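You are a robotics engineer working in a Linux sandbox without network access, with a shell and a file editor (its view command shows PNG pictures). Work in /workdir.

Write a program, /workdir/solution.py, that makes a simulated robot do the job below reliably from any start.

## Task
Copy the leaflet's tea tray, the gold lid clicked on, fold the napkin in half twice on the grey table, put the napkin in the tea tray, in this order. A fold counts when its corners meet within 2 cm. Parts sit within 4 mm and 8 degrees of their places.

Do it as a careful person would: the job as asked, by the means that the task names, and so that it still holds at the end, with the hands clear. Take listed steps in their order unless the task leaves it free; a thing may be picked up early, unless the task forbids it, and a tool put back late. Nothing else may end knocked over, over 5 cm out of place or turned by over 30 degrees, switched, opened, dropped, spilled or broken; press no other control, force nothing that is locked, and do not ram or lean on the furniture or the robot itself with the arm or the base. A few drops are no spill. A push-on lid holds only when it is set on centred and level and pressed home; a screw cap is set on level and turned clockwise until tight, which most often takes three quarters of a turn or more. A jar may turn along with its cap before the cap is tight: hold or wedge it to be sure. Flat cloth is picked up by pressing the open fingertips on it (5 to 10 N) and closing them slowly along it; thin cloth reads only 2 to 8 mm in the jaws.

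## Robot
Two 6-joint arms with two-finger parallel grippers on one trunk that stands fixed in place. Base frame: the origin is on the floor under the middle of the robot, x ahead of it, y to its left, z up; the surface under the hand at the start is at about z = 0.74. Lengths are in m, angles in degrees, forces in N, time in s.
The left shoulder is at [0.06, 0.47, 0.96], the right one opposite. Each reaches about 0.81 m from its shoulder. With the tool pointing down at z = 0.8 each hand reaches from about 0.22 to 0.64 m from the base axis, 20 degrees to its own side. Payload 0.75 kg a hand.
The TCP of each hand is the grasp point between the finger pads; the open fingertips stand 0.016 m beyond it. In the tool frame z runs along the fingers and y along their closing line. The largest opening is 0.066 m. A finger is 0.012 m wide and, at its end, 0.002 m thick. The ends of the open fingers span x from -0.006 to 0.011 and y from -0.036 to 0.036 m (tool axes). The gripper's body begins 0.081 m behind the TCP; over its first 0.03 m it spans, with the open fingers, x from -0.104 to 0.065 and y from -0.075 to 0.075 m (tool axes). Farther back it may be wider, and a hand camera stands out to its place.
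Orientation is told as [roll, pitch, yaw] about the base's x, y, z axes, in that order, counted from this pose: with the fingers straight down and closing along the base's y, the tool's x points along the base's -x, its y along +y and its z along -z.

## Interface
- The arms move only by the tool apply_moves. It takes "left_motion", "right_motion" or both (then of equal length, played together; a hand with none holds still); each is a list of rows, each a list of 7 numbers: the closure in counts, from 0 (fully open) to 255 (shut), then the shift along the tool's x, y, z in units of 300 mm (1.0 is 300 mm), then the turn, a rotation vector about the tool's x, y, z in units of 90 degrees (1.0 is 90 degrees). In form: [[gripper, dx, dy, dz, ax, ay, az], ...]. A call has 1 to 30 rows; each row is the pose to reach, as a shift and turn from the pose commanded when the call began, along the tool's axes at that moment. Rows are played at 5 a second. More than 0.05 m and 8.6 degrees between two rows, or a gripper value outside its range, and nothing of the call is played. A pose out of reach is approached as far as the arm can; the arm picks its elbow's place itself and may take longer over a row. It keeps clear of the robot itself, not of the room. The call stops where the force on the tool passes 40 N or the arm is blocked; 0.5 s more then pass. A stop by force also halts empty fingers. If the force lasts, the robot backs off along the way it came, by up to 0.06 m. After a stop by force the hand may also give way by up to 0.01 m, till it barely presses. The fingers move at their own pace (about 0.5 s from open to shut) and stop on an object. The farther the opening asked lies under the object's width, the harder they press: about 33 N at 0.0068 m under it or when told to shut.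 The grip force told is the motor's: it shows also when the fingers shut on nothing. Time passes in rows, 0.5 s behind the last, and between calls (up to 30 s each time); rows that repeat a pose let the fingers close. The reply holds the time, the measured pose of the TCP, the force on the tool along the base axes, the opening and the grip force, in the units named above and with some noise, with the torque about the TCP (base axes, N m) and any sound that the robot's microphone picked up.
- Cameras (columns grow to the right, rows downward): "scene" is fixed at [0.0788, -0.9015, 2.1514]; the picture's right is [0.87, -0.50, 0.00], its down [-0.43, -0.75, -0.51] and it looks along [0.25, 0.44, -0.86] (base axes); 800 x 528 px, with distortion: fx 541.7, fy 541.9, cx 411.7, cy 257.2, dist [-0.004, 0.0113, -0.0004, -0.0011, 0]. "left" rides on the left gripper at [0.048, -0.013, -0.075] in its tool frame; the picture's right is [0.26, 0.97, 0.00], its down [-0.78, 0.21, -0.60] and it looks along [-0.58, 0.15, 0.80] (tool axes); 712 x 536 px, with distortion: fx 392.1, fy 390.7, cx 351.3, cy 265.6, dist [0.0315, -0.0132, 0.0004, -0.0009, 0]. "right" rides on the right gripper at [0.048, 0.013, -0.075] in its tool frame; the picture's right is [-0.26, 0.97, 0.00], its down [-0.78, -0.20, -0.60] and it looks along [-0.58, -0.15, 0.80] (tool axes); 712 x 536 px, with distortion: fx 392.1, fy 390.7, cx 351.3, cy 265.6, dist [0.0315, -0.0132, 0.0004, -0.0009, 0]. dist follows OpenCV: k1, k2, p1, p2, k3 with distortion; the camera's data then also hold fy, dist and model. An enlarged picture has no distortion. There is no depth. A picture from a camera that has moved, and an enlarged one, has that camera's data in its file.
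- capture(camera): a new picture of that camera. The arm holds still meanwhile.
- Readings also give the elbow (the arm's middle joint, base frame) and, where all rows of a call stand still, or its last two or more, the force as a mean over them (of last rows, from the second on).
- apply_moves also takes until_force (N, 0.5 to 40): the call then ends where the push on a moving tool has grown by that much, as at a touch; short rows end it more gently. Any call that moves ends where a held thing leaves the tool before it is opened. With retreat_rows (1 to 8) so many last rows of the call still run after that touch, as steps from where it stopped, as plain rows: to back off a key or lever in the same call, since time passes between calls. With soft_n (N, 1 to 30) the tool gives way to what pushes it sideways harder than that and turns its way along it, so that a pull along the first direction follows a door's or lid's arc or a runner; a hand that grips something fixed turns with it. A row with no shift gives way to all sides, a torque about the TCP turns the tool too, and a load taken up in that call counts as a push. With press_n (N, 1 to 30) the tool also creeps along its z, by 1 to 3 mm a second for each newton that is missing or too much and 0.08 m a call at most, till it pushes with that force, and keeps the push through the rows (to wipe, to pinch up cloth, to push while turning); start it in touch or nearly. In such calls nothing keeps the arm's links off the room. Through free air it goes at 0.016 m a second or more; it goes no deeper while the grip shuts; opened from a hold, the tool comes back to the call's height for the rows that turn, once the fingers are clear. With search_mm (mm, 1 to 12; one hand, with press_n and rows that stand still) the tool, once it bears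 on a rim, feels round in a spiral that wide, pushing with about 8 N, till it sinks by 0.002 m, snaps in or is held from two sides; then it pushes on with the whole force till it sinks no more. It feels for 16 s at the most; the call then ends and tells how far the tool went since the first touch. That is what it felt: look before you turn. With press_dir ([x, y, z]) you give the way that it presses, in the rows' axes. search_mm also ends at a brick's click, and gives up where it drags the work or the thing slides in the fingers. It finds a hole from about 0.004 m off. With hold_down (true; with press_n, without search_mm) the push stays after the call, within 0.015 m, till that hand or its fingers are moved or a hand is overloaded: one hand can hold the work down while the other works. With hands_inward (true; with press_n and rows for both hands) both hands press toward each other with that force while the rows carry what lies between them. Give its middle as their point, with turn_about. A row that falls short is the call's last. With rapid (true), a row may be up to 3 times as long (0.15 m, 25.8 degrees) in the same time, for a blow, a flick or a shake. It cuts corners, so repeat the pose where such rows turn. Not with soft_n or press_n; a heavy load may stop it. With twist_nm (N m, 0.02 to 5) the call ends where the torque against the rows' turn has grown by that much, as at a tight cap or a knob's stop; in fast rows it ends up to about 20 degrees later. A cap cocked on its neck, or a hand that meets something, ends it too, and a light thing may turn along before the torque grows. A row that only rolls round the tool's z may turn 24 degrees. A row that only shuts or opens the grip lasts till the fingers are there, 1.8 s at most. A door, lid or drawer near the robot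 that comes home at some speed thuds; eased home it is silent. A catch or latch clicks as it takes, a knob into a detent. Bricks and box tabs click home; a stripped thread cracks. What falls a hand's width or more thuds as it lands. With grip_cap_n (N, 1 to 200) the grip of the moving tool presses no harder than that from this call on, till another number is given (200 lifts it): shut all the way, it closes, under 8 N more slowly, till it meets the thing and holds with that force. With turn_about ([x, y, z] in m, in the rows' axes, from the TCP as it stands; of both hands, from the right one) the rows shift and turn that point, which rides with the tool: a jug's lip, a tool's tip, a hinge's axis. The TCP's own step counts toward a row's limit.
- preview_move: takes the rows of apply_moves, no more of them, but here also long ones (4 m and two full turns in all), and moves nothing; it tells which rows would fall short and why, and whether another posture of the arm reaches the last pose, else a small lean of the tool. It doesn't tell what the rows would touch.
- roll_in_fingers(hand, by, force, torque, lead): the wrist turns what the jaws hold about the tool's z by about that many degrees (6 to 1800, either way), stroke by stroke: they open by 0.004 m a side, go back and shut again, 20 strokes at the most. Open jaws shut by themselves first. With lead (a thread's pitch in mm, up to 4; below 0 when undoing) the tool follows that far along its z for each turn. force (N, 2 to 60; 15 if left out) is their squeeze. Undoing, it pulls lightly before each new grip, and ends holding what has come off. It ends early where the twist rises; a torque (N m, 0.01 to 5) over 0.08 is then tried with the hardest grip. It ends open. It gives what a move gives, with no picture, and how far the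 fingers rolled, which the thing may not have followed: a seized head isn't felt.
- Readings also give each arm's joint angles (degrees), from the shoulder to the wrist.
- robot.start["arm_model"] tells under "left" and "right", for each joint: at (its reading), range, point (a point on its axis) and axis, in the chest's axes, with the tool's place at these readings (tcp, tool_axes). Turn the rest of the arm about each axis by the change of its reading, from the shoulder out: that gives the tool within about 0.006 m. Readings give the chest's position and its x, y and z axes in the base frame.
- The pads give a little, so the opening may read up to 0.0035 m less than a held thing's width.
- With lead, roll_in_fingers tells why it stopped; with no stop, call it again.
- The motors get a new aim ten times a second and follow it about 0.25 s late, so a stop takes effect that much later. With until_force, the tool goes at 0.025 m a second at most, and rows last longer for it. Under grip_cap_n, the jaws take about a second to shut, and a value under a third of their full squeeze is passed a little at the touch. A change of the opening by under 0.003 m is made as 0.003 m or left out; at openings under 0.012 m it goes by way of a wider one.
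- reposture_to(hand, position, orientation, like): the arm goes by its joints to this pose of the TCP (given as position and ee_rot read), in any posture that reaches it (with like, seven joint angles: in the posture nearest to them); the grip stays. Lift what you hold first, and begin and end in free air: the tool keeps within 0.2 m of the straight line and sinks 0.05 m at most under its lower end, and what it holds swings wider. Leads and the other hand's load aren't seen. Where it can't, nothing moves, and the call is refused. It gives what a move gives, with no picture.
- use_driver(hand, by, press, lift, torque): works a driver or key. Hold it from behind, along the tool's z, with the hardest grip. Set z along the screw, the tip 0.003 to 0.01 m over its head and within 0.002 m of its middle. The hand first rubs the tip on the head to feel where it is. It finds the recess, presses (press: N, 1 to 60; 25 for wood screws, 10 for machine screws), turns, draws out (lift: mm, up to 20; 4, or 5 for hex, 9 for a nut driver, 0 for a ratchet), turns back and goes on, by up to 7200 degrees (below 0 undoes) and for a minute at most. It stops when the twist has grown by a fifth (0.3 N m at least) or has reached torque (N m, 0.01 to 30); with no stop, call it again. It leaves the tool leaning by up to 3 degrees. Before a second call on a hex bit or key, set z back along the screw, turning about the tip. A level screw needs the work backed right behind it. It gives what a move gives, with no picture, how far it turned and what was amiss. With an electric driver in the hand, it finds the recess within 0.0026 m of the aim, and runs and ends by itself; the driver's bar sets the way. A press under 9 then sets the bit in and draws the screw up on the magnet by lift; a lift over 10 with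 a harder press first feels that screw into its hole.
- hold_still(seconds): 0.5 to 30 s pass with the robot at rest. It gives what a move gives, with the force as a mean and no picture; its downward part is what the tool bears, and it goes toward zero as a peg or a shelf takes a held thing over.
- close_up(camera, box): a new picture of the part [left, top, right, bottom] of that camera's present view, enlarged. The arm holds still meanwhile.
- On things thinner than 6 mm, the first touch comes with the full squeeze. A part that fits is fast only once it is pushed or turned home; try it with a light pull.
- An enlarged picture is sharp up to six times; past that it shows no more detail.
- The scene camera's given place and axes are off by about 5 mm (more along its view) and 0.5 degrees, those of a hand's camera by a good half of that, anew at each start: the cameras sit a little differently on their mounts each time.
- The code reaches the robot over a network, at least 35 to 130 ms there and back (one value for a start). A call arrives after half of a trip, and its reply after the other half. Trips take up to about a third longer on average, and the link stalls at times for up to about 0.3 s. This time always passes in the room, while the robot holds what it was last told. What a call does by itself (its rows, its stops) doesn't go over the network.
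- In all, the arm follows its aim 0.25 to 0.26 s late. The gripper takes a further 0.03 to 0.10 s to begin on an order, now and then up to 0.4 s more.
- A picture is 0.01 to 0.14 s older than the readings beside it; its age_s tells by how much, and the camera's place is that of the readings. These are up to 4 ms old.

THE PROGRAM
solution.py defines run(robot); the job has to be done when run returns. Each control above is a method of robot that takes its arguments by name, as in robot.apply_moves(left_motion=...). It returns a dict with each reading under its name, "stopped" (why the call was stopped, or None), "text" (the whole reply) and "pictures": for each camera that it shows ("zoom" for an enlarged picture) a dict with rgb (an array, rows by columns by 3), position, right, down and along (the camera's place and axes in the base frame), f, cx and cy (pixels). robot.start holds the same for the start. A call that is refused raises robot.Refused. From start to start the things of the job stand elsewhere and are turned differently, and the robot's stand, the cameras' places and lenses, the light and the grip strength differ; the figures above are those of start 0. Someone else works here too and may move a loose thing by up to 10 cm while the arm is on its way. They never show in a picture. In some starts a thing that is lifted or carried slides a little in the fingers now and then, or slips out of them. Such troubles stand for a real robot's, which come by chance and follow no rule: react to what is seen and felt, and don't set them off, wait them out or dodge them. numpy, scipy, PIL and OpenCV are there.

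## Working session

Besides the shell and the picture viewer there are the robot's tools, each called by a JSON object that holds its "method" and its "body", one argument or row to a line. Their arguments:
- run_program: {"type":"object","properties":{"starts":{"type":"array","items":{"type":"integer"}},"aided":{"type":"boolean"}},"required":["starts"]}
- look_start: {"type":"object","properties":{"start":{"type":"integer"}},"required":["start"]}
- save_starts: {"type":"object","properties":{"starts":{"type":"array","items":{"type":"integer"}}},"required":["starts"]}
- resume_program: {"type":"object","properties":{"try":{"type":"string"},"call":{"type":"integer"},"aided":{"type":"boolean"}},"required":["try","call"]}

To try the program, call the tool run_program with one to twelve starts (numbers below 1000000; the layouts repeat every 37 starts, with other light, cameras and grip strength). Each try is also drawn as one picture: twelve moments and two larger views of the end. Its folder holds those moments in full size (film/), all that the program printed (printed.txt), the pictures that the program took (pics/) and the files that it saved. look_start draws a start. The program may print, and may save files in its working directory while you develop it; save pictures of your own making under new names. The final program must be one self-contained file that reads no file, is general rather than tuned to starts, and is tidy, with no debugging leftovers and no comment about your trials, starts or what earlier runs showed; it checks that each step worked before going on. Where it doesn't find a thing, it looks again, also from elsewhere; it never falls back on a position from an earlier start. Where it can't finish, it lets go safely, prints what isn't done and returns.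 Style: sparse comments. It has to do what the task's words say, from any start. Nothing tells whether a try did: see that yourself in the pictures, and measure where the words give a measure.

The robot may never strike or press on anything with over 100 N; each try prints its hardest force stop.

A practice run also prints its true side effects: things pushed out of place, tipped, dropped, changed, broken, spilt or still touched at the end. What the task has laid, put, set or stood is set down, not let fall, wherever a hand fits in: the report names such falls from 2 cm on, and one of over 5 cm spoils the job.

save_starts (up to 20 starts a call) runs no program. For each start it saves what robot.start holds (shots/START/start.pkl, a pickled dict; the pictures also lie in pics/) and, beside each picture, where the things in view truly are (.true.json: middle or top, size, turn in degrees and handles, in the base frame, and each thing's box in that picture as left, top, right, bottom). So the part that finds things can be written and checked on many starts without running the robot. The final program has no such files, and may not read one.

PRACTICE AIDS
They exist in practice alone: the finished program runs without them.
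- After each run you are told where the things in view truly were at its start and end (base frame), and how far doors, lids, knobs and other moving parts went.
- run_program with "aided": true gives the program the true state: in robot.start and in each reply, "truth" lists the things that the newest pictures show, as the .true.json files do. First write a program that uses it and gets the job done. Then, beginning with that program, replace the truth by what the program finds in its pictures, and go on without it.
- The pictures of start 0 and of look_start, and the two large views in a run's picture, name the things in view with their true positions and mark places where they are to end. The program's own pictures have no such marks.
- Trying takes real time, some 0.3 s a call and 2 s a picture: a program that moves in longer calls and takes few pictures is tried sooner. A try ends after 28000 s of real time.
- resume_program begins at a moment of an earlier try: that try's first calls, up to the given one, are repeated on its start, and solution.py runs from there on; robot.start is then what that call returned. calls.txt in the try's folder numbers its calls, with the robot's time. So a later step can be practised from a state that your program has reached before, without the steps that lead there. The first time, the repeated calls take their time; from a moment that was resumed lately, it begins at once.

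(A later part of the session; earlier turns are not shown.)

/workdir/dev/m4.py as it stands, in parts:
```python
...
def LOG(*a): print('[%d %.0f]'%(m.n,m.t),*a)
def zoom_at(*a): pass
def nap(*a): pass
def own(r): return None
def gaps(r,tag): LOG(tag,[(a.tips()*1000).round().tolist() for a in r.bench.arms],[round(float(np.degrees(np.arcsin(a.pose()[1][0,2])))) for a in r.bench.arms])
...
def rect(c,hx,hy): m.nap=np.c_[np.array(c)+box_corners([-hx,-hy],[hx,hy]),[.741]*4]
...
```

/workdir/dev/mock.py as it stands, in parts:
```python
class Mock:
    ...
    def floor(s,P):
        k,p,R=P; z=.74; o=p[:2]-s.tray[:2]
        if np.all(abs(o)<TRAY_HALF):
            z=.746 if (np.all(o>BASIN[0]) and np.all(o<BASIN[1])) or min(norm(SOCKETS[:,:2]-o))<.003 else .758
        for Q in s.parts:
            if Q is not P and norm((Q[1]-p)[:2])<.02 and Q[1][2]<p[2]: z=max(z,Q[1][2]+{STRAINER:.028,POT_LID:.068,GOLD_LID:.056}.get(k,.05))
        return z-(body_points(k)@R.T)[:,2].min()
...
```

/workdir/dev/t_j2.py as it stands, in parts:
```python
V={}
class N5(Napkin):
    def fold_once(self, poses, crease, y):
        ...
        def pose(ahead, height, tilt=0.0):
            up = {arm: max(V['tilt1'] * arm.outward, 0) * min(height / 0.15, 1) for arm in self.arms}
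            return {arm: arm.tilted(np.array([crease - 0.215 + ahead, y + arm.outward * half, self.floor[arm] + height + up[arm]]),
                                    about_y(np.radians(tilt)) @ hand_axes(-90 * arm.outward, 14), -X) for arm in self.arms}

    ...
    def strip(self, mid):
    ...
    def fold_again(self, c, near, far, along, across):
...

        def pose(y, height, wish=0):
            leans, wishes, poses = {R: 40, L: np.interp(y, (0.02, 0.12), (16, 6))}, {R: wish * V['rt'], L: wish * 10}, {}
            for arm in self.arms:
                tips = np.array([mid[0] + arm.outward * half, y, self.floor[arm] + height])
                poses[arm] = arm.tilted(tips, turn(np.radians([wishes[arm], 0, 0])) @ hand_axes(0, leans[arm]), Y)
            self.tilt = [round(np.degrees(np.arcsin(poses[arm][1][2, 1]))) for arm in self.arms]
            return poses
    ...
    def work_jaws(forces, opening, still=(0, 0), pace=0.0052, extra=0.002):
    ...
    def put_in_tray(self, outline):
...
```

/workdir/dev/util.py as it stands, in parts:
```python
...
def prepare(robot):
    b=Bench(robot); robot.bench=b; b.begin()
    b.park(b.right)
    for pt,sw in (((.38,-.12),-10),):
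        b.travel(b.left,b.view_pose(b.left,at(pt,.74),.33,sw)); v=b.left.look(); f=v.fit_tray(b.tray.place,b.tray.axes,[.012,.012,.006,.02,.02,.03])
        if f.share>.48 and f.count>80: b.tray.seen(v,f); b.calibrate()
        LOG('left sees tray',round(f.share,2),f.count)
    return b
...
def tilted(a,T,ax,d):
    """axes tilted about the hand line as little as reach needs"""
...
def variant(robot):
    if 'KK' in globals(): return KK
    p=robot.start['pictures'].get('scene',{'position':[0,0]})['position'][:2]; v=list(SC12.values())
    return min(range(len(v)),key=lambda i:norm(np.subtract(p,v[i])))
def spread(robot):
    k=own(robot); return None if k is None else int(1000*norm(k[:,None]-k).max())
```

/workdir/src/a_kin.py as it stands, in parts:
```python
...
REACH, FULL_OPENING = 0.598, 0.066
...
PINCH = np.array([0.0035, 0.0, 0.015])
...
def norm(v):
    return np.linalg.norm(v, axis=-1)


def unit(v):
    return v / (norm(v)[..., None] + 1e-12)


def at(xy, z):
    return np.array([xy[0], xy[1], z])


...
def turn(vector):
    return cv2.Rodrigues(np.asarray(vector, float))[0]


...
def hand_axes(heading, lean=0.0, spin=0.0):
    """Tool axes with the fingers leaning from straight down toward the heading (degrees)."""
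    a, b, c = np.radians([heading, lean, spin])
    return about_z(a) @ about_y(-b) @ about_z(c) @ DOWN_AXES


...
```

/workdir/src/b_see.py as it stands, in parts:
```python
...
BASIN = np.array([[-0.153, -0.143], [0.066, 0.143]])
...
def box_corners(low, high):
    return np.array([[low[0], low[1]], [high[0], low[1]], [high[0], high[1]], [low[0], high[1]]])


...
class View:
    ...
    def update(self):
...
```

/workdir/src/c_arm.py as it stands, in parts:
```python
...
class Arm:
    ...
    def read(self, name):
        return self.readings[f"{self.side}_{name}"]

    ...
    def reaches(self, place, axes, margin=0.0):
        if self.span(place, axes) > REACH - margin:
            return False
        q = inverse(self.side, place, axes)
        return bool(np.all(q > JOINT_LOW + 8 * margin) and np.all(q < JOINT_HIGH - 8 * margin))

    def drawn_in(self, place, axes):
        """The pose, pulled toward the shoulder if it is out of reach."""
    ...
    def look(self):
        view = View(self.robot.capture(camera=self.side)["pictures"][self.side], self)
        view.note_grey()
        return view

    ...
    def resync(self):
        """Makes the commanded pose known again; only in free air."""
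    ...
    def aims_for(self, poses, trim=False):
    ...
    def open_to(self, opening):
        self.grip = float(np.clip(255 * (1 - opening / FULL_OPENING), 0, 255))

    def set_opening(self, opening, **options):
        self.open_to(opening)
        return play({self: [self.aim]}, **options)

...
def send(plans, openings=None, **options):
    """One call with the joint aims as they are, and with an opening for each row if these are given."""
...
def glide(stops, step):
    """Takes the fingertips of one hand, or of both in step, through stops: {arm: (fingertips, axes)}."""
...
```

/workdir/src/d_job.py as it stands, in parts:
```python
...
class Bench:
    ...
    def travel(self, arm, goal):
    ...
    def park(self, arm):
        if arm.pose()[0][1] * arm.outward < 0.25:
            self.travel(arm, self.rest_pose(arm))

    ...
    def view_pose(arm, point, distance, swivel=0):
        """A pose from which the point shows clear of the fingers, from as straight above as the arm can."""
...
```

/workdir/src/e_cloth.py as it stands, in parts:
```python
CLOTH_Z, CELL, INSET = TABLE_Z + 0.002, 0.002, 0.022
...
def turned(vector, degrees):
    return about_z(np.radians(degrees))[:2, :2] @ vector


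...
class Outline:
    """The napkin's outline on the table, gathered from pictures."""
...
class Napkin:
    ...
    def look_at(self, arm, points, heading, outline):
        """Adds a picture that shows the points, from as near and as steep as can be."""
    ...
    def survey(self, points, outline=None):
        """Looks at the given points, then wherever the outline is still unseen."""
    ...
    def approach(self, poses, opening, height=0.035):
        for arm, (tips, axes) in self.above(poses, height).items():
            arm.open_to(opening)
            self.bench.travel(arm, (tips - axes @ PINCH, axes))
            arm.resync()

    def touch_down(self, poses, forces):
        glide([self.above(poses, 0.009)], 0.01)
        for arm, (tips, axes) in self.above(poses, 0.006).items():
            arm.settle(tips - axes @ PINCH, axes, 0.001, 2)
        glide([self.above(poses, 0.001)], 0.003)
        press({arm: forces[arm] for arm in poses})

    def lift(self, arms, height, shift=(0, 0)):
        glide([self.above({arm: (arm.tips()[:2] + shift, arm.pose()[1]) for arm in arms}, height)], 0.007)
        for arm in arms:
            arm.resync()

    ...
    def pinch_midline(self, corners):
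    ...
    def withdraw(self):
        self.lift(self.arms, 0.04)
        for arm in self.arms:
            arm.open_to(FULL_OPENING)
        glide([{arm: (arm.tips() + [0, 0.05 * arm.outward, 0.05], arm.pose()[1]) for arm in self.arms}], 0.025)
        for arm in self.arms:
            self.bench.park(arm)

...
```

```bash
cd /workdir && cat src/a_kin.py && sed -n 130,355p src/e_cloth.py
```

```text
import cv2
import numpy as np
from scipy.optimize import least_squares
from scipy.spatial.transform import Rotation

UP = np.array([0.0, 0.0, 1.0])
DOWN_AXES = np.diag([-1.0, 1.0, -1.0])
SHOULDER = {"left": np.array([0.06, 0.47, 0.96]), "right": np.array([0.06, -0.47, 0.96])}
UPPER_ARM, FOREARM, HAND = np.array([0.0595, 0.0, 0.3]), 0.3, 0.2
JOINT_LOW = np.radians([-170, -100, 14, -170, 8, -170])
JOINT_HIGH = np.radians([170, 68, 172, 170, 122, 170])
REACH, FULL_OPENING = 0.598, 0.066
BIAS_SPREAD = 0.03
STIFFNESS = np.array([216.0, 216, 216, 72, 72, 72])
PINCH = np.array([0.0035, 0.0, 0.015])


class Trouble(Exception):
    """A step did not work."""


def norm(v):
    return np.linalg.norm(v, axis=-1)


def unit(v):
    return v / (norm(v)[..., None] + 1e-12)


def at(xy, z):
    return np.array([xy[0], xy[1], z])


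def cross(a, b):
    return a[..., 0] * b[..., 1] - a[..., 1] * b[..., 0]


def compose(outer, inner):
    return outer[0] + outer[1] @ inner[0], outer[1] @ inner[1]


def relative(frame, pose):
    return frame[1].T @ (pose[0] - frame[0]), frame[1].T @ pose[1]


def swing(a, b):
    """The shortest turn that takes direction a to b."""
    normal = np.cross(a, b)
    return turn(unit(normal if norm(normal) > 1e-9 else np.array([1.0, 0, 0])) * np.arctan2(norm(normal), a @ b))


def axes_about(axis):
    return swing(UP, axis)


def turn(vector):
    return cv2.Rodrigues(np.asarray(vector, float))[0]


def turn_vector(matrix):
    return Rotation.from_matrix(matrix).as_rotvec()


def about_y(a):
    return turn([0, a, 0])


def about_z(a):
    return turn([0, 0, a])


def hand_axes(heading, lean=0.0, spin=0.0):
    """Tool axes with the fingers leaning from straight down toward the heading (degrees)."""
    a, b, c = np.radians([heading, lean, spin])
    return about_z(a) @ about_y(-b) @ about_z(c) @ DOWN_AXES


def forward(side, q):
    upper = about_z(q[0]) @ about_y(q[1])
    fore = upper @ about_y(q[2])
    axes = fore @ about_z(q[3]) @ about_y(q[4]) @ about_z(q[5])
    return SHOULDER[side] + upper @ UPPER_ARM + FOREARM * fore[:, 2] + HAND * axes[:, 2], axes


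def joint_axes(side, q):
    """A point on each joint's axis, and the axes."""
    frames = [about_z(q[0])]
    for about, angle in zip((about_y, about_y, about_z, about_y, about_z), q[1:]):
        frames.append(frames[-1] @ about(angle))
    elbow = SHOULDER[side] + frames[1] @ UPPER_ARM
    wrist = elbow + FOREARM * frames[2][:, 2]
    return np.array([SHOULDER[side]] * 2 + [elbow] * 2 + [wrist] * 2), np.array([f[:, i] for f, i in zip(frames, (2, 1, 1, 2, 1, 2))])


def inverse(side, place, axes):
    wrist = place - HAND * axes[:, 2] - SHOULDER[side]
    span, upper, crook = norm(wrist), norm(UPPER_ARM), np.arctan2(UPPER_ARM[0], UPPER_ARM[2])
    rise = np.arccos(np.clip((upper ** 2 + span ** 2 - FOREARM ** 2) / (2 * upper * span), -1, 1))
    bend = np.arccos(np.clip((span ** 2 - upper ** 2 - FOREARM ** 2) / (2 * upper * FOREARM), -1, 1))
    q = [np.arctan2(wrist[1], wrist[0]), np.arctan2(norm(wrist[:2]), wrist[2]) - rise - crook, bend + crook]
    m = (about_z(q[0]) @ about_y(q[1] + q[2])).T @ axes
    return np.array(q + [np.arctan2(m[1, 2], m[0, 2]), np.arccos(np.clip(m[2, 2], -1, 1)), np.arctan2(m[2, 1], -m[2, 0])])


def joint_slack(q):
    """How far each joint's aim lies from the joint under gravity, and the half width of its friction band."""
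    upper, fore, hand = np.sin([q[1] + 0.196, q[1] + q[2], q[1] + q[2] + q[4]])
    shoulder = 0.92 * upper + 0.6 * fore + 0.14 * hand
    sag = [0, -shoulder, -0.6 * fore - 0.1 * hand, 0, -0.4 * hand, 0]
    band = [0.26, 0.1 + 0.57 * abs(shoulder), 0.52, 0.2, 0.2, 0.35]
    return np.radians(sag), np.radians(band)
        for arm in arms:
            arm.resync()

    @staticmethod
    def work_jaws(forces, opening, still=(0, 0), pace=0.0052):
        """Slowly moves the pressed fingertips to an opening. The finger that lies toward `still` stays where it is."""
        for _ in range(5):
            start = max(arm.read("opening") for arm in forces)
            end = max(opening, 0.014)
            widths = np.r_[np.linspace(start, end, 2 + int(abs(start - end) / pace)) if abs(start - end) > 0.004 else [], opening]
            shifts = (start - np.r_[widths[1:], opening]) / 2 + 0.002 * np.sign(start - opening)
            poses = {arm: forward(arm.side, arm.aim) for arm in forces}
            plans = {arm: [inverse(arm.side, place + shift * at(still, 0), axes) for shift in shifts] for arm, (place, axes) in poses.items()}
            if not send(plans, widths)["stopped"]:
                break
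            for arm in forces:
                arm.open_to(min(other.read("opening") for other in forces))
            press(forces)
        for arm in forces:
            arm.open_to(opening)

    def side_axes(self, arm, point, along, lean):
        """Axes for closing along a direction with the hand leaning in from its own side, by as much more as the reach needs."""
        for more in range(0, 24, 2):
            axes = hand_axes(heading_of(along) - 90 * arm.outward, lean + more)
            if arm.reaches(at(point, CLOTH_Z) - axes @ PINCH, axes, 0.007):
                break
        return axes

    def side_corners(self, arm, corners, along):
        """The two corners on the hand's side, as that hand sees them from close by."""
        expected, heading = corners[2:] if arm is self.left else corners[:2], heading_of(along) - 90 * arm.outward
        outline, found = self.look_at(arm, expected, heading, Outline(self.bench.tray)), []
        for corner in expected:
            seen = outline.corner_near(corner, corners.mean(0))
            if seen is None:
                seen = self.look_at(arm, [corner], heading, Outline(self.bench.tray)).corner_near(corner, corners.mean(0))
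            if seen is None or norm(seen - corner) > 0.025:
                raise Trouble("the napkin is not where it was")
            found.append(seen)
        LOG('  corners', arm.side, ((found - expected) * 1000).round().tolist())
        return np.array(found)

    def pinch_midline(self, corners):
        along, poses = unit(corners[1] + corners[2] - corners[0] - corners[3]), {}
        for arm in self.arms:
            self.bench.park(arm)
        for arm in self.arms:
            point = self.side_corners(arm, corners, along).mean(0) - 0.015 * arm.outward * turned(along, 90)
            poses[arm] = point, self.side_axes(arm, point, along, 14)
        self.approach(poses, 0.053, 0.03)
        forces = dict.fromkeys(self.arms, 7)
        self.touch_down(poses, forces)
        self.work_jaws(forces, 0)
        for arm, (_, axes) in poses.items():
            self.floor[arm] = arm.tips()[2] - 0.001 - 0.005 * abs(axes[2, 0])
        LOG('PINCH 1', [(arm.read('opening'), round(self.floor[arm], 4)) for arm in self.arms])
        return poses

    def fold_once(self, poses, crease, y):
        """Lifts the napkin by its midline till both halves hang, and lays them down away from the robot."""
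        half = norm(self.left.tips() - self.right.tips()) / 2
        self.lift(self.arms, 0.02)
        glide([{arm: arm.tilted(at(arm.tips(), TABLE_Z + 0.187), poses[arm][1], X) for arm in self.arms}], 0.012)

        def pose(ahead, height, tilt=0.0):
            return {arm: arm.tilted(np.array([crease - 0.215 + ahead, y + arm.outward * half, self.floor[arm] + height]),
                                    about_y(np.radians(tilt)) @ hand_axes(-90 * arm.outward, 14), -X) for arm in self.arms}

        way = np.array([(0, 0.165), (0.085, 0.151), (0.125, 0.122), (0.17, 0.072), (0.215, 0.014)])
        glide([pose(0, 0.185), pose(*way[0])], 0.012)
        run = np.r_[0, np.cumsum(norm(np.diff(way, axis=0)))]
        marks = np.r_[np.linspace(0, run[-1] - 0.012, 1 + int(np.ceil((run[-1] - 0.012) / 0.04)))[1:], run[-1] - 0.003, run[-1]]
        stops = [pose(np.interp(s, run, way[:, 0]), np.interp(s, run, way[:, 1]), 8 * max(2 * s / run[-1] - 1, 0)) for s in marks]
        send({arm: arm.aims_for([arm.drawn_in(tips - axes @ PINCH, axes) for tips, axes in (stop[arm] for stop in stops)]) for arm in self.arms}, rapid=True)
        send({arm: [arm.aim] for arm in self.arms}, [0.018])
        glide([pose(0.239, 0.018, 8), pose(0.243, 0.04)], 0.008)
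        for arm in self.arms:
            arm.open_to(FULL_OPENING)
            arm.resync()

    def spin(self, middle, across, goal, angle, radius, thickness):
        """Turns the cloth on the table with a fingertip of each hand, the left one toward `across` from its middle."""
        def pose(share, height):
            poses = {}
            for arm in self.arms:
                point = middle + share * (goal - middle) + arm.outward * (radius + 0.004 * min(4 * share, 1)) * turned(across, share * angle)
                heading = 0.35 * (heading_of(across) + share * angle - 90) - 70 * arm.outward
                poses[arm] = arm.tilted(at(point, self.floor[arm] + thickness + height), hand_axes(heading, 24), turned(X, arm.bearing(point)))
            return poses

        self.approach(pose(0, 0), 0)
        glide([pose(0, 0.008)], 0.012)
        glide([pose(0, -0.005)], 0.004)
        glide([pose(share, -0.005) for share in np.arange(1, 17) / 16], 0.016)
        self.withdraw()

    def withdraw(self):
        self.lift(self.arms, 0.04)
        for arm in self.arms:
            arm.open_to(FULL_OPENING)
        glide([{arm: (arm.tips() + [0, 0.05 * arm.outward, 0.05], arm.pose()[1]) for arm in self.arms}], 0.025)
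        for arm in self.arms:
            self.bench.park(arm)

    def see_strip(self, middle):
        outline = self.look_at(self.right, middle + box_corners((0, -0.09), (0.18, 0.09)), 60, Outline(self.bench.tray))
        self.look_at(self.right, middle + box_corners((-0.18, -0.09), (-0.02, 0)), 90, outline)
        self.bench.park(self.right)
        self.look_at(self.left, middle + box_corners((-0.18, 0), (-0.02, 0.09)), -90, outline)
        return self.survey([], outline)

    def pinch_end(self, corners, along):
        """Pinches both layers at the strip's near corners: one fingertip rubs the very edge toward the other."""
        across, opening = turned(along, 90), V['op']
        edges = {self.left: corners[3] - INSET * across, self.right: corners[0] + 0.016 * across}
        insets, forces = {self.left: V['e'], self.right: 0.003}, {self.left: V['F'], self.right: 9}
        for attempt in range(3):
            poses = {arm: (edge + (insets[arm] + opening / 2) * along, self.side_axes(arm, edge, along, 26)) for arm, edge in edges.items()}
            self.approach(poses, opening, 0.022)
            for arm, (point, axes) in poses.items():
                view = arm.look()
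                shift = -(edge_beyond(view, edges[arm], -along, self.floor[arm]) or 0.0) * along
                if arm is self.left:
                    shift += (edge_beyond(view, point + INSET * across, across, self.floor[arm]) or 0.0) * across
                LOG('  edge', arm.side, (shift * 1000).round(1))
                edges[arm], poses[arm] = edges[arm] + shift, (point + shift, axes)
            for again in (True, True, False):
                self.touch_down(poses, forces)
                for arm, (point, axes) in list(poses.items()):
                    inset = edge_beyond(arm.look(), arm.tips()[:2] - along * arm.read("opening") / 2, -along, self.floor[arm], 0.016)
                    LOG('  pressed', arm.side, 'seen', inset and round(inset * 1000, 1), 'roll %.1f' % np.degrees(arm.pose()[1][2, 1] * np.sign(arm.pose()[1][:2, 1] @ along)))
                    poses[arm] = point + 0.6 * (insets[arm] - (inset or 0)) * along, axes
                    if not again or inset is None or abs(inset - insets[arm]) < (0.0018 if arm is self.left else 0.0025):
                        del poses[arm]
                if not poses:
                    break
                self.lift(list(poses), 0.012)
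            GAPS('2 pressed')  #D
            self.work_jaws(forces, 0, along, 0.004)
            view = self.left.look()
            behind = self.left.tips()[:2] - np.linspace(0.018, 0.03, 5)[:, None, None] * along + np.linspace(-0.006, 0.004, 5)[:, None] * across
            pixels = view.project(np.dstack([behind, np.full((5, 5), self.floor[self.left])]))
            left_behind = np.mean((orange(view, view.sample(pixels)) > 0) & view.shows(pixels))
            LOG('PINCH 2', [arm.read('opening') for arm in self.arms], 'behind', left_behind, view.shows(pixels).mean()); REL(self.left)
            if left_behind < 0.25 and all(arm.read("opening") > 0.0008 for arm in self.arms):
                return
            self.work_jaws(forces, opening, along, 0.004)
            self.lift(self.arms, 0.022)
        raise Trouble("the napkin's end could not be pinched")

    def far_corner(self, arm, along):
        outline = Outline(self.bench.tray)
        outline.add(arm.look())
        ahead = outline.rim[(outline.rim - arm.tips()[:2]) @ along > 0.03]
        if not len(ahead):
            raise Trouble("the napkin's far end does not show")
        return ahead[np.argmax(ahead @ turned(along, 45 * arm.outward))]

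    def fold_again(self, corners):
        """Raises the strip's near end, which draws the far end nearer, and carries it over to the far end."""
        along = unit(corners[1] + corners[2] - corners[0] - corners[3])
        self.pinch_end(corners, along)
        self.lift(self.arms, 0.016, 0.004 * along)
        starts = {arm: arm.tips()[:2] for arm in self.arms}
        width = norm(starts[self.left] - starts[self.right])

        def pose(points, ahead, height, tilt=0.0):
            axes = {arm: turn(at(turned(along, 90), 0) * np.radians(tilt)) @ hand_axes(heading_of(along) - 90 * arm.outward, 26) for arm in self.arms}
            return {arm: arm.tilted(at(points[arm] + ahead * along, self.floor[arm] + height), axes[arm], along) for arm in self.arms}

        glide([pose(starts, 0, 0.06), pose(starts, -0.01, 0.155)], 0.01)
        glide([pose(starts, 0.09, 0.125)], 0.012)
        far = {arm: self.far_corner(arm, along) for arm in self.arms}
        GAPS('2 mid'); REL(self.left); LOG('  far', [(far[a] * 1000).round().tolist() for a in self.arms], FAR())  #D
        across = unit(far[self.left] - far[self.right] + 2 * width * turned(along, 90))
        along = turned(across, -90)
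        goal = far[self.left] - INSET * across - 0.038 * along
        goals = {self.left: goal, self.right: goal - width * across}
        glide([pose(goals, -0.04, 0.07, V['tilt'] / 2), pose(goals, -0.008, 0.03, V['tilt']), pose(goals, 0, 0.015, V['tilt'])], 0.012)
        self.left.look(); GAPS('2 laid'); LOG('  tips', [((a.tips()[:2] - goals[a]) * 1000).round().tolist() for a in self.arms], [a.read('wrist_force') for a in self.arms]); REL(self.left)  #D
        send({arm: [arm.aim] for arm in self.arms}, [V['rel']])
        self.left.look()  #D
        glide([pose(goals, V['sweep'], 0.015, V['tilt']), pose(goals, V['sweep'], 0.05, V['tilt'] / 2)], 0.006)
        self.left.look(); GAPS('2 free')  #D
        for arm in self.arms:
            arm.open_to(0)
            arm.resync()
        starts = {self.left: goals[self.left] - 0.004 * across, self.right: goals[self.right] + 0.008 * across}
        glide([pose(starts, -0.026, 0.05), pose(starts, -0.026, 0.005)], 0.01)
        forces = dict.fromkeys(self.arms, 3)
        press(forces)
        self.work_jaws(forces, FULL_OPENING, -along)
        self.lift(self.arms, 0.04)
        self.left.look(); GAPS('2 spread')  #D
        self.withdraw()
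        return far[self.left] - 0.086 * along - 0.082 * across, along

    def put_in_tray(self, outline):
        """Draws the folded napkin by its last crease over the rim into the basin."""
        arm, tray, corners, depth = self.right, self.bench.tray, outline.corners(), 0.04
        along = unit(corners[1] - corners[0])
        inward, crease = turned(along, 90), corners[:2].mean(0)
        band = (outline.rim[abs((outline.rim - crease) @ along) < 0.02] - crease) @ inward
        point = crease + (np.median(band[band < 0.08]) + depth / 2 - 0.008) * inward
        poses = {arm: (point, turn(at(along, 0) * np.radians(2)) @ hand_axes(heading_of(along), 20))}
        self.approach(poses, depth + 0.016)
        self.touch_down({arm: poses[arm]}, {arm: 5})
        arm.look(); GAPS('3 pressed')  #D
        self.work_jaws({arm: 5}, 0, inward)
        LOG('PINCH 3', arm.read('opening')); arm.look(); GAPS('3 pinched')  #D
        self.lift([arm], 0.02)
        self.lift([arm], 0.038, -0.01 * inward)
        basin = tray.place + tray.axes @ at(BASIN.mean(0), 0)

        def pose(y, height, roll):
            return {arm: (basin + tray.axes @ [0, y, height], turn(np.radians([roll, 0, 0])) @ hand_axes(0, 8))}

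        end = depth - 0.105
        glide([pose(min(TRAY_HALF[1] + 0.03, arm.tips()[1] - basin[1] - 0.05), 0.04, 15), pose(TRAY_HALF[1] - 0.06, 0.045, 15)], 0.01)
        arm.look(); GAPS('3 rim')  #D
        glide([pose(end + 0.04, 0.038, 15), pose(end, 0.02, 30)], 0.01)
        arm.look(); GAPS('3 laid')  #D
        arm.set_opening(0.018)
        glide([pose(end - depth, 0.035, 30), pose(end - depth - 0.01, 0.08, 20)], 0.008)
        arm.open_to(FULL_OPENING)
```

```bash
cd /workdir && python - <<'EOF'
s=open('dev/t_j2.py').read()
a=s.index("        def pose(y, height, wish=0):"); b=s.index("    @staticmethod\n    def work_jaws")
s=s[:a]+'''        def pose(centre, height, angle=90, share=0.0):
            u, poses = at(turned(X, angle), 0), {}
            for arm, lean, tilt in ((L, 6, V['lt']), (R, 40, V['rt'])):
                tips = at(centre, self.floor[arm] + height) + arm.outward * half * u
                poses[arm] = arm.tilted(tips, turn(-np.radians(share * tilt) * u) @ hand_axes(angle, lean), turned(X, angle - 90))
            self.tilt = [round(np.degrees(np.arcsin(poses[arm][1][2, 1]))) for arm in self.arms]
            return poses
        glide([pose(mid, 0.05, hd), pose(mid + [0, 0.01], 0.12, hd), pose(mid + [0, 0.02], 0.19, hd)], 0.012)
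        R.look(); GAPS('2 hang0'); LOG('  open', [arm.read('opening') for arm in self.arms], self.tilt)
        end, h = np.array([V['end'], V['yc']]), V['h']
        start = end + 0.215 * X
        over = np.array([0.45, V['yc']])
        glide([pose(mid + [0, 0.02] + s * (over - mid - [0, 0.02]), 0.195, hd + s * (90 - hd)) for s in np.arange(1, 10) / 9], 0.012)
        way = np.array([(0, 0.166), (0.075, 0.152), (0.115, 0.125), (0.16, 0.075), (0.215, h)])
        glide([pose(start, 0.19, 90, 1), pose(start, 0.166, 90, 1)], 0.012); t0 = self.tilt
        for arm in self.arms:
            arm.resync()
        ZOOM(at(start, .85), .12); GAPS('2 hang1')
        run = np.r_[0, np.cumsum(norm(np.diff(way, axis=0)))]
        marks = np.r_[np.linspace(0, run[-1] - 0.012, 1 + int(np.ceil((run[-1] - 0.012) / 0.045)))[1:], run[-1] - 0.003, run[-1]]
        stops = [pose(start - X * np.interp(s, run, way[:, 0]), np.interp(s, run, way[:, 1]), 90, 1) for s in marks]
        send({arm: arm.aims_for([arm.drawn_in(tips - ax @ PINCH, ax) for tips, ax in (stop[arm] for stop in stops)]) for arm in self.arms}, rapid=True)
        ZOOM(at(end + 0.08 * X, .75), .12); GAPS('2 laid'); LOG('  tilts', t0, self.tilt)
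        glide([pose(end + 0.004 * X, 0.009, 90, 1)], 0.004)
        self.base = (L.tips() + R.tips())[:2] / 2
        send({arm: [arm.aim] for arm in self.arms}, [0.024])
        glide([{arm: (arm.tips() - 0.04 * unit(arm.pose()[1][:, 2] * [1, 0, 1]), arm.pose()[1]) for arm in self.arms}], 0.008)
        for arm in self.arms:
            arm.open_to(FULL_OPENING)
            arm.resync()
        glide([{arm: (arm.tips() + [0, 0.05 * arm.outward, 0.07], arm.pose()[1]) for arm in self.arms}], 0.025)
        for arm in self.arms:
            self.bench.park(arm)
        return end + 0.065 * X

'''+s[b:]
a=s.index("    def put_in_tray"); 
s=s[:a]+'''    def put_in_tray(self, outline):
        arm, tray, corners = self.right, self.bench.tray, outline.corners()
        opening = V['stand'] + 0.038
        point = np.array([self.base[0] + V['stand'] - opening / 2, (corners[0, 1] + corners[3, 1]) / 2])
        LOG('  crease from base', ((corners[[0, 3]] - self.base) * 1000).round().tolist())

        def held(tips, angle, roll):
            for lean in range(0, 40, 2):
                axes = turn(np.radians(roll) * at(turned(X, -angle), 0)) @ hand_axes(-angle, -lean)
                if arm.reaches(tips - axes @ PINCH, axes, 0.005):
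                    break
            self.lean = lean
            return {arm: arm.tilted(tips, axes, turned(Y, -angle))}
        poses = {arm: (point, held(at(point, CLOTH_Z), 90, 2)[arm][1])}; LOG('  lean', self.lean)
        self.approach(poses, opening, 0.045)
        arm.look()
        self.touch_down({arm: poses[arm]}, {arm: V['F']})
        arm.look(); inner = arm.tips()[:2] + X * arm.read('opening') / 2
        self.work_jaws({arm: V['F']}, 0, X, extra=V['extra'])
        LOG('PINCH 3', arm.read('opening'), 'inner moved', ((arm.tips()[:2] + X * arm.read('opening') / 2 - inner) * 1000).round(1)); arm.look(); GAPS('3 pinched')
        self.lift([arm], 0.02)
        basin = tray.place + tray.axes @ at(BASIN.mean(0), 0)
        self.lift([arm], V['H'] - 0.002, -0.01 * X)
        ZOOM(at(point, .75), .14); GAPS('3 lifted'); LOG('  open', arm.read('opening'))
        start, end = arm.tips(), basin + [0.012, -0.085, 0]
        stops = []
        for s in np.arange(0.02, start[1] - end[1] - 0.04, 0.02):
            angle = 2 * np.degrees(np.arctan(np.exp(-s / V['ell'])))
            stops.append(held(np.array([start[0] - 0.02 * np.sin(min(s / 0.2, 1) * np.pi) + (end[0] - start[0]) * min(s / 0.25, 1), start[1] - s, basin[2] + V['H']]), angle, 5))
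        glide(stops[:9], 0.011)
        ZOOM(at(arm.tips(), .75), .16); GAPS('3 turned')
        glide(stops[9:] + [held(end + [0, 0, 0.02], 0, 15)], 0.011)
        arm.look(); GAPS('3 laid')
        arm.set_opening(0.018)
        glide([held(end + [0, -0.025, 0.03], 0, 15), held(end + [0, -0.035, 0.08], 0, 15)], 0.008)
        arm.open_to(FULL_OPENING)
        self.bench.travel(arm, self.bench.view_pose(arm, at(end + [0, 0.07, 0], 0.75), 0.24, -20)); arm.resync()
        arm.look(); GAPS('IN TRAY'); LOG('SPREAD END', SPREAD())

def main(robot):
    global GAPS,NAP,ZOOM,SPREAD,OWN
    def OWN(): return own(robot)
    def GAPS(tag): gaps(robot,tag)
    def NAP(): nap(robot,'  ')
    def ZOOM(p,h): zoom_at(robot,p,h)
    def SPREAD(): return spread(robot)
    k=variant(robot)
    row=[(10,0,0,18,90),(28,0,0,24,60),(42,0,0,18,60),(10,0,-1.5,24,60),(28,0,-1.5,18,90),(42,0,-1.5,24,90),(10,15,0,24,90),(28,15,0,18,60),(42,15,0,24,60),(10,15,-1.5,18,60),(28,15,-1.5,24,90),(42,15,-1.5,18,90)][k]
    V.update(li=.016,dl=.002,dr=.001,F=9,H=.033,tilt1=0,end=.38,yc=.075,h=.016,lt=row[0],rt=row[1],t2=row[2]/1000,stand=row[3]/1000,ell=row[4]/1000,extra=.003); V['in']=.011; LOG('VARIANT',row)
    b=prepare(robot); N=N5(b); R,L=b.right,b.left
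    c=N.survey([(.45,.1),(.45,-.1)]).corners() if own(robot) is None else own(robot)[[1,2,3,0],:2]
    N.fold_once(N.pinch_midline(c),.445,.05); N.withdraw(); mid=np.array([.385,.05])
    if hasattr(robot,'nap') and isinstance(robot.nap,np.ndarray): rect(mid,.086,.1715)
    st=N.strip(mid); GAPS('FOLD 1')
    mid=N.fold_again(*st)
    if hasattr(robot,'nap') and isinstance(robot.nap,np.ndarray): rect(mid,.086,.086)
    o=N.look_at(R,mid+box_corners((-.1,-.1),(.1,.1)),60,Outline(b.tray)); GAPS('FOLD 2'); LOG('SPREAD',spread(robot))
    ZOOM(at(mid,.75),.12)
    N.put_in_tray(o)
'''
open('dev/t_k2.py','w').write(s)
EOF
for k in 0 2 8; do K=$k python dev/m4.py 49 t_k2 2>&1 | tail -32 | cut -c1-200; done; sed -n 1,130p src/e_cloth.py
```

```text
DRAWN IN right 75 [437.  49. 978.] 53
DRAWN IN right 75 [428.  52. 976.] 48
DRAWN IN right 75 [419.  55. 974.] 44
DRAWN IN right 75 [410.  58. 972.] 39
DRAWN IN right 75 [401.  60. 970.] 34
DRAWN IN right 75 [392.  63. 968.] 30
DRAWN IN right 75 [383.  66. 966.] 26
DRAWN IN right 75 [377.  67. 964.] 23
DRAWN IN right 75 [374.  68. 964.] 22
DRAWN IN right 75 [374.  68. 964.] 22
DRAWN IN right 75 [365.  51. 968.] 6
DRAWN IN right 75 [369.  60. 966.] 14
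DRAWN IN right 75 [372.  65. 964.] 19
DRAWN IN right 75 [373.  68. 964.] 21
DRAWN IN right 75 [374.  68. 964.] 22
DRAWN IN right 75 [375.  59. 950.] 11
DRAWN IN right 75 [374.  66. 950.] 15
DRAWN IN right 75 [374.  68. 950.] 17
DRAWN IN right 75 [374.  68. 939.] 14
DRAWN IN right 75 [374.  68. 920.] 8
[84 218] PINCH 3 0.002 inner moved [ 1.2 -0.7]
[85 218] 3 pinched [[417.0, 331.0, 935.0], [396.0, 63.0, 740.0]] [0, 1]
DRAWN IN right 85 [396.  57. 761.] 5
DRAWN IN right 85 [396.  57. 767.] 3
DRAWN IN right 85 [396.  57. 770.] 3
[87 221] 3 lifted [[417.0, 331.0, 935.0], [385.0, 61.0, 770.0]] [0, 0]
[87 221]   open 0.002
[88 227] 3 turned [[417.0, 331.0, 935.0], [395.0, -119.0, 773.0]] [0, 1]
[90 233] 3 laid [[417.0, 331.0, 935.0], [408.0, -369.0, 760.0]] [0, 0]
[94 239] IN TRAY [[417.0, 331.0, 935.0], [416.0, -288.0, 881.0]] [0, -18]
[94 239] SPREAD END None
real 14.397854089736938 sim 239.20000000000007 calls 94
DRAWN IN right 77 [437.  49. 978.] 53
DRAWN IN right 77 [428.  52. 976.] 48
DRAWN IN right 77 [419.  55. 974.] 44
DRAWN IN right 77 [410.  58. 972.] 39
DRAWN IN right 77 [401.  60. 970.] 34
DRAWN IN right 77 [392.  63. 968.] 30
DRAWN IN right 77 [383.  66. 966.] 26
DRAWN IN right 77 [377.  67. 964.] 23
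DRAWN IN right 77 [374.  68. 964.] 22
DRAWN IN right 77 [374.  68. 964.] 22
DRAWN IN right 77 [365.  51. 968.] 6
DRAWN IN right 77 [369.  60. 966.] 14
DRAWN IN right 77 [372.  65. 964.] 19
DRAWN IN right 77 [373.  68. 964.] 21
DRAWN IN right 77 [374.  68. 964.] 22
DRAWN IN right 77 [375.  59. 950.] 11
DRAWN IN right 77 [374.  66. 950.] 15
DRAWN IN right 77 [374.  68. 950.] 17
DRAWN IN right 77 [374.  68. 939.] 14
DRAWN IN right 77 [374.  68. 920.] 8
[86 230] PINCH 3 0.002 inner moved [ 1.2 -0.6]
[87 230] 3 pinched [[417.0, 331.0, 935.0], [396.0, 63.0, 740.0]] [0, 1]
DRAWN IN right 87 [396.  57. 761.] 5
DRAWN IN right 87 [396.  57. 767.] 3
DRAWN IN right 87 [396.  57. 770.] 3
[89 233] 3 lifted [[417.0, 331.0, 935.0], [385.0, 61.0, 770.0]] [0, 0]
[89 233]   open 0.002
[91 240] 3 turned [[417.0, 331.0, 935.0], [395.0, -119.0, 773.0]] [0, 1]
[93 246] 3 laid [[417.0, 331.0, 935.0], [408.0, -369.0, 760.0]] [0, 0]
[97 252] IN TRAY [[417.0, 331.0, 935.0], [416.0, -288.0, 881.0]] [0, -18]
[97 252] SPREAD END None
real 15.488856554031372 sim 252.40000000000006 calls 97
DRAWN IN right 77 [412.  57. 972.] 40
DRAWN IN right 77 [403.  60. 970.] 36
DRAWN IN right 77 [394.  63. 968.] 31
DRAWN IN right 77 [385.  66. 966.] 27
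DRAWN IN right 77 [380.  67. 964.] 25
DRAWN IN right 77 [377.  68. 964.] 24
DRAWN IN right 77 [377.  68. 964.] 23
DRAWN IN right 77 [368.  52. 968.] 8
DRAWN IN right 77 [372.  60. 966.] 15
DRAWN IN right 77 [375.  65. 964.] 20
DRAWN IN right 77 [376.  68. 964.] 22
DRAWN IN right 77 [377.  68. 964.] 23
DRAWN IN right 77 [379.  45. 951.] 3
DRAWN IN right 77 [378.  59. 950.] 12
DRAWN IN right 77 [377.  66. 950.] 17
DRAWN IN right 77 [377.  68. 950.] 19
DRAWN IN right 77 [377.  68. 939.] 15
DRAWN IN right 77 [377.  68. 920.] 9
[86 230] PINCH 3 0.002 inner moved [1.6 0.1]
[87 230] 3 pinched [[417.0, 331.0, 935.0], [402.0, 63.0, 740.0]] [0, 0]
DRAWN IN right 87 [402.  57. 761.] 8
DRAWN IN right 87 [402.  57. 767.] 7
DRAWN IN right 87 [402.  57. 770.] 6
DRAWN IN right 87 [402.  57. 772.] 6
DRAWN IN right 87 [402.  57. 773.] 6
[89 233] 3 lifted [[417.0, 331.0, 935.0], [388.0, 58.0, 770.0]] [0, 0]
[89 233]   open 0.002
[91 241] 3 turned [[417.0, 331.0, 935.0], [396.0, -122.0, 773.0]] [0, 1]
[93 247] 3 laid [[417.0, 331.0, 935.0], [408.0, -369.0, 760.0]] [0, 0]
[97 253] IN TRAY [[417.0, 331.0, 935.0], [416.0, -288.0, 881.0]] [0, -18]
[97 253] SPREAD END None
real 14.666358470916748 sim 252.80000000000004 calls 97


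CLOTH_Z, CELL, INSET = TABLE_Z + 0.002, 0.002, 0.022
CLOTH_AREA = (0.12, -0.68), (0.82, 0.42)
X, Y = np.eye(2)


def turned(vector, degrees):
    return about_z(np.radians(degrees))[:2, :2] @ vector


def heading_of(vector):
    return np.degrees(np.arctan2(vector[1], vector[0]))


def orange(view, colours):
    """Above 0 on the napkin."""
    tones = np.log((colours + 5) / (view.arm.grey + 5))
    return np.minimum(tones[..., 0] - tones[..., 2] - 0.5, tones[..., 0] - tones[..., 1] - 0.1)


def edge_beyond(view, point, out, z, span=0.008):
    """How far beyond the point the cloth ends, or None if that does not show."""
    steps = np.arange(-0.02, 0.02, 0.0004)
    points = point + np.linspace(-span, span, 9)[:, None, None] * turned(out, 90) + steps[:, None] * out
    pixels = view.project(np.dstack([points, np.full(points.shape[:2], z)]))
    cloth, shown = orange(view, view.sample(pixels)) > 0, view.shows(pixels)
    ends = cloth[:, :-1] & ~cloth[:, 1:] & shown[:, :-1] & shown[:, 1:]
    found = [steps[np.flatnonzero(line)[-1]] + 0.0002 for line in ends if line.any()]
    return np.median(found) if len(found) > 2 else None


class Outline:
    """The napkin's outline on the table, gathered from pictures."""

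    def __init__(self, tray):
        self.tray, self.votes = tray, 0
        self.rim, self.unseen = np.zeros((0, 2)), np.zeros((0, 2))

    def add(self, view, z=CLOTH_Z):
        points, colours, shown = view.from_above(z, *CLOTH_AREA, CELL)
        cloth, rays = orange(view, colours) > 0, unit(view.eye - points)
        for lift in (0, TRAY_HEIGHT):
            cloth &= np.any(abs((points + rays * lift / rays[..., 2:] - self.tray.place) @ self.tray.axes[:, :2]) > TRAY_HALF + 0.004, 2)
        shown &= rays[..., 2] > 0.5
        self.votes = self.votes + np.where(cloth, 1, -1) * shown * (rays[..., 2] / norm(view.eye - points)) ** 3
        blobs = cv2.morphologyEx((self.votes > 0).astype(np.uint8), cv2.MORPH_OPEN, np.ones((3, 3)))
        contours = cv2.findContours(blobs, cv2.RETR_EXTERNAL, cv2.CHAIN_APPROX_NONE)[0]
        contours = [c for c in contours if points[c[:, 0, 1], c[:, 0, 0], 0].min() < 0.62]
        if contours:
            columns, rows = max(contours, key=cv2.contourArea)[:, 0].T
            self.rim = points[rows, columns, :2]
            self.unseen = self.rim[cv2.dilate((self.votes == 0).astype(np.uint8), np.ones((5, 5)))[rows, columns] > 0]

    def corners(self):
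        """Near right, far right, far left and near left."""
        angle = np.radians((cv2.minAreaRect(self.rim.astype(np.float32))[2] + 45) % 90 - 45)
        diagonals = box_corners((-1, -1), (1, 1)) @ about_z(angle)[:2, :2].T
        return self.rim[np.argmax(self.rim @ diagonals.T, 0)]

    def corner_near(self, corner, middle):
        near = self.rim[norm(self.rim - corner) < 0.04]
        found = near[np.argmax(near @ (corner - middle))] if len(near) else None
        return None if found is None or np.any(norm(self.unseen - found) < 0.008) else found


class Napkin:
    """Folds the napkin and lays it in the tray."""

    def __init__(self, bench):
        self.bench, self.arms, self.left, self.right = bench, bench.arms, bench.left, bench.right
        self.floor = {arm: CLOTH_Z for arm in self.arms}

    def look_at(self, arm, points, heading, outline):
        """Adds a picture that shows the points, from as near and as steep as can be."""
        points, best = np.c_[points, [CLOTH_Z] * len(points)], None
        middle = points.mean(0)
        for distance in (0.16, 0.2, 0.25, 0.3, 0.36, 0.42):
            for swivel in range(-120, 121, 15):
                pose = self.bench.view_pose(arm, middle, distance, swivel)
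                if pose and self.bench.free(pose):
                    rays = compose(pose, arm.camera)[0] - points
                    cost = 200 * max(0.025 - arm.margins(pose, points).min(), 0) + 5 * (norm(rays) ** 2 / rays[:, 2]).max()
                    cost += abs(arm.bearing(middle) + swivel - heading) / 150
                    if best is None or cost < best[0]:
                        best = cost, pose
        if best:
            arm.open_to(FULL_OPENING)
            self.bench.travel(arm, best[1])
            arm.resync()
            outline.add(arm.look())
        return outline

    def survey(self, points, outline=None):
        """Looks at the given points, then wherever the outline is still unseen."""
        outline, points = outline or Outline(self.bench.tray), list(points)
        for _ in range(9):
            if not points:
                if len(outline.rim) and len(outline.unseen) < 6:
                    return outline
                near = (norm(outline.unseen[:, None] - outline.unseen) < 0.08).sum(1)
                points = [outline.unseen[np.argmax(near)]] if len(near) else [np.random.uniform((0.3, -0.2), (0.6, 0.2))]
            point = at(points.pop(0), CLOTH_Z)
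            arm, other = self.arms[::1 if point[1] > 0 else -1]
            self.bench.park(other)
            arm.open_to(FULL_OPENING)
            poses = (self.bench.view_pose(arm, point, distance, swivel) for distance in (0.36, 0.25) for swivel in (0, 30, -30))
            self.bench.travel(arm, next((pose for pose in poses if pose), self.bench.rest_pose(arm)))
            outline.add(arm.look())
        raise Trouble("the napkin's outline was not found")

    def above(self, poses, height):
        return {arm: (at(point, self.floor[arm] + height), axes) for arm, (point, axes) in poses.items()}

    def approach(self, poses, opening, height=0.035):
        for arm, (tips, axes) in self.above(poses, height).items():
            arm.open_to(opening)
            self.bench.travel(arm, (tips - axes @ PINCH, axes))
            arm.resync()

    def touch_down(self, poses, forces):
        glide([self.above(poses, 0.009)], 0.01)
        for arm, (tips, axes) in self.above(poses, 0.006).items():
            arm.settle(tips - axes @ PINCH, axes, 0.001, 2)
        glide([self.above(poses, 0.001)], 0.003)
        press({arm: forces[arm] for arm in poses})

    def lift(self, arms, height, shift=(0, 0)):
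        glide([self.above({arm: (arm.tips()[:2] + shift, arm.pose()[1]) for arm in arms}, height)], 0.007)
        for arm in arms:
```

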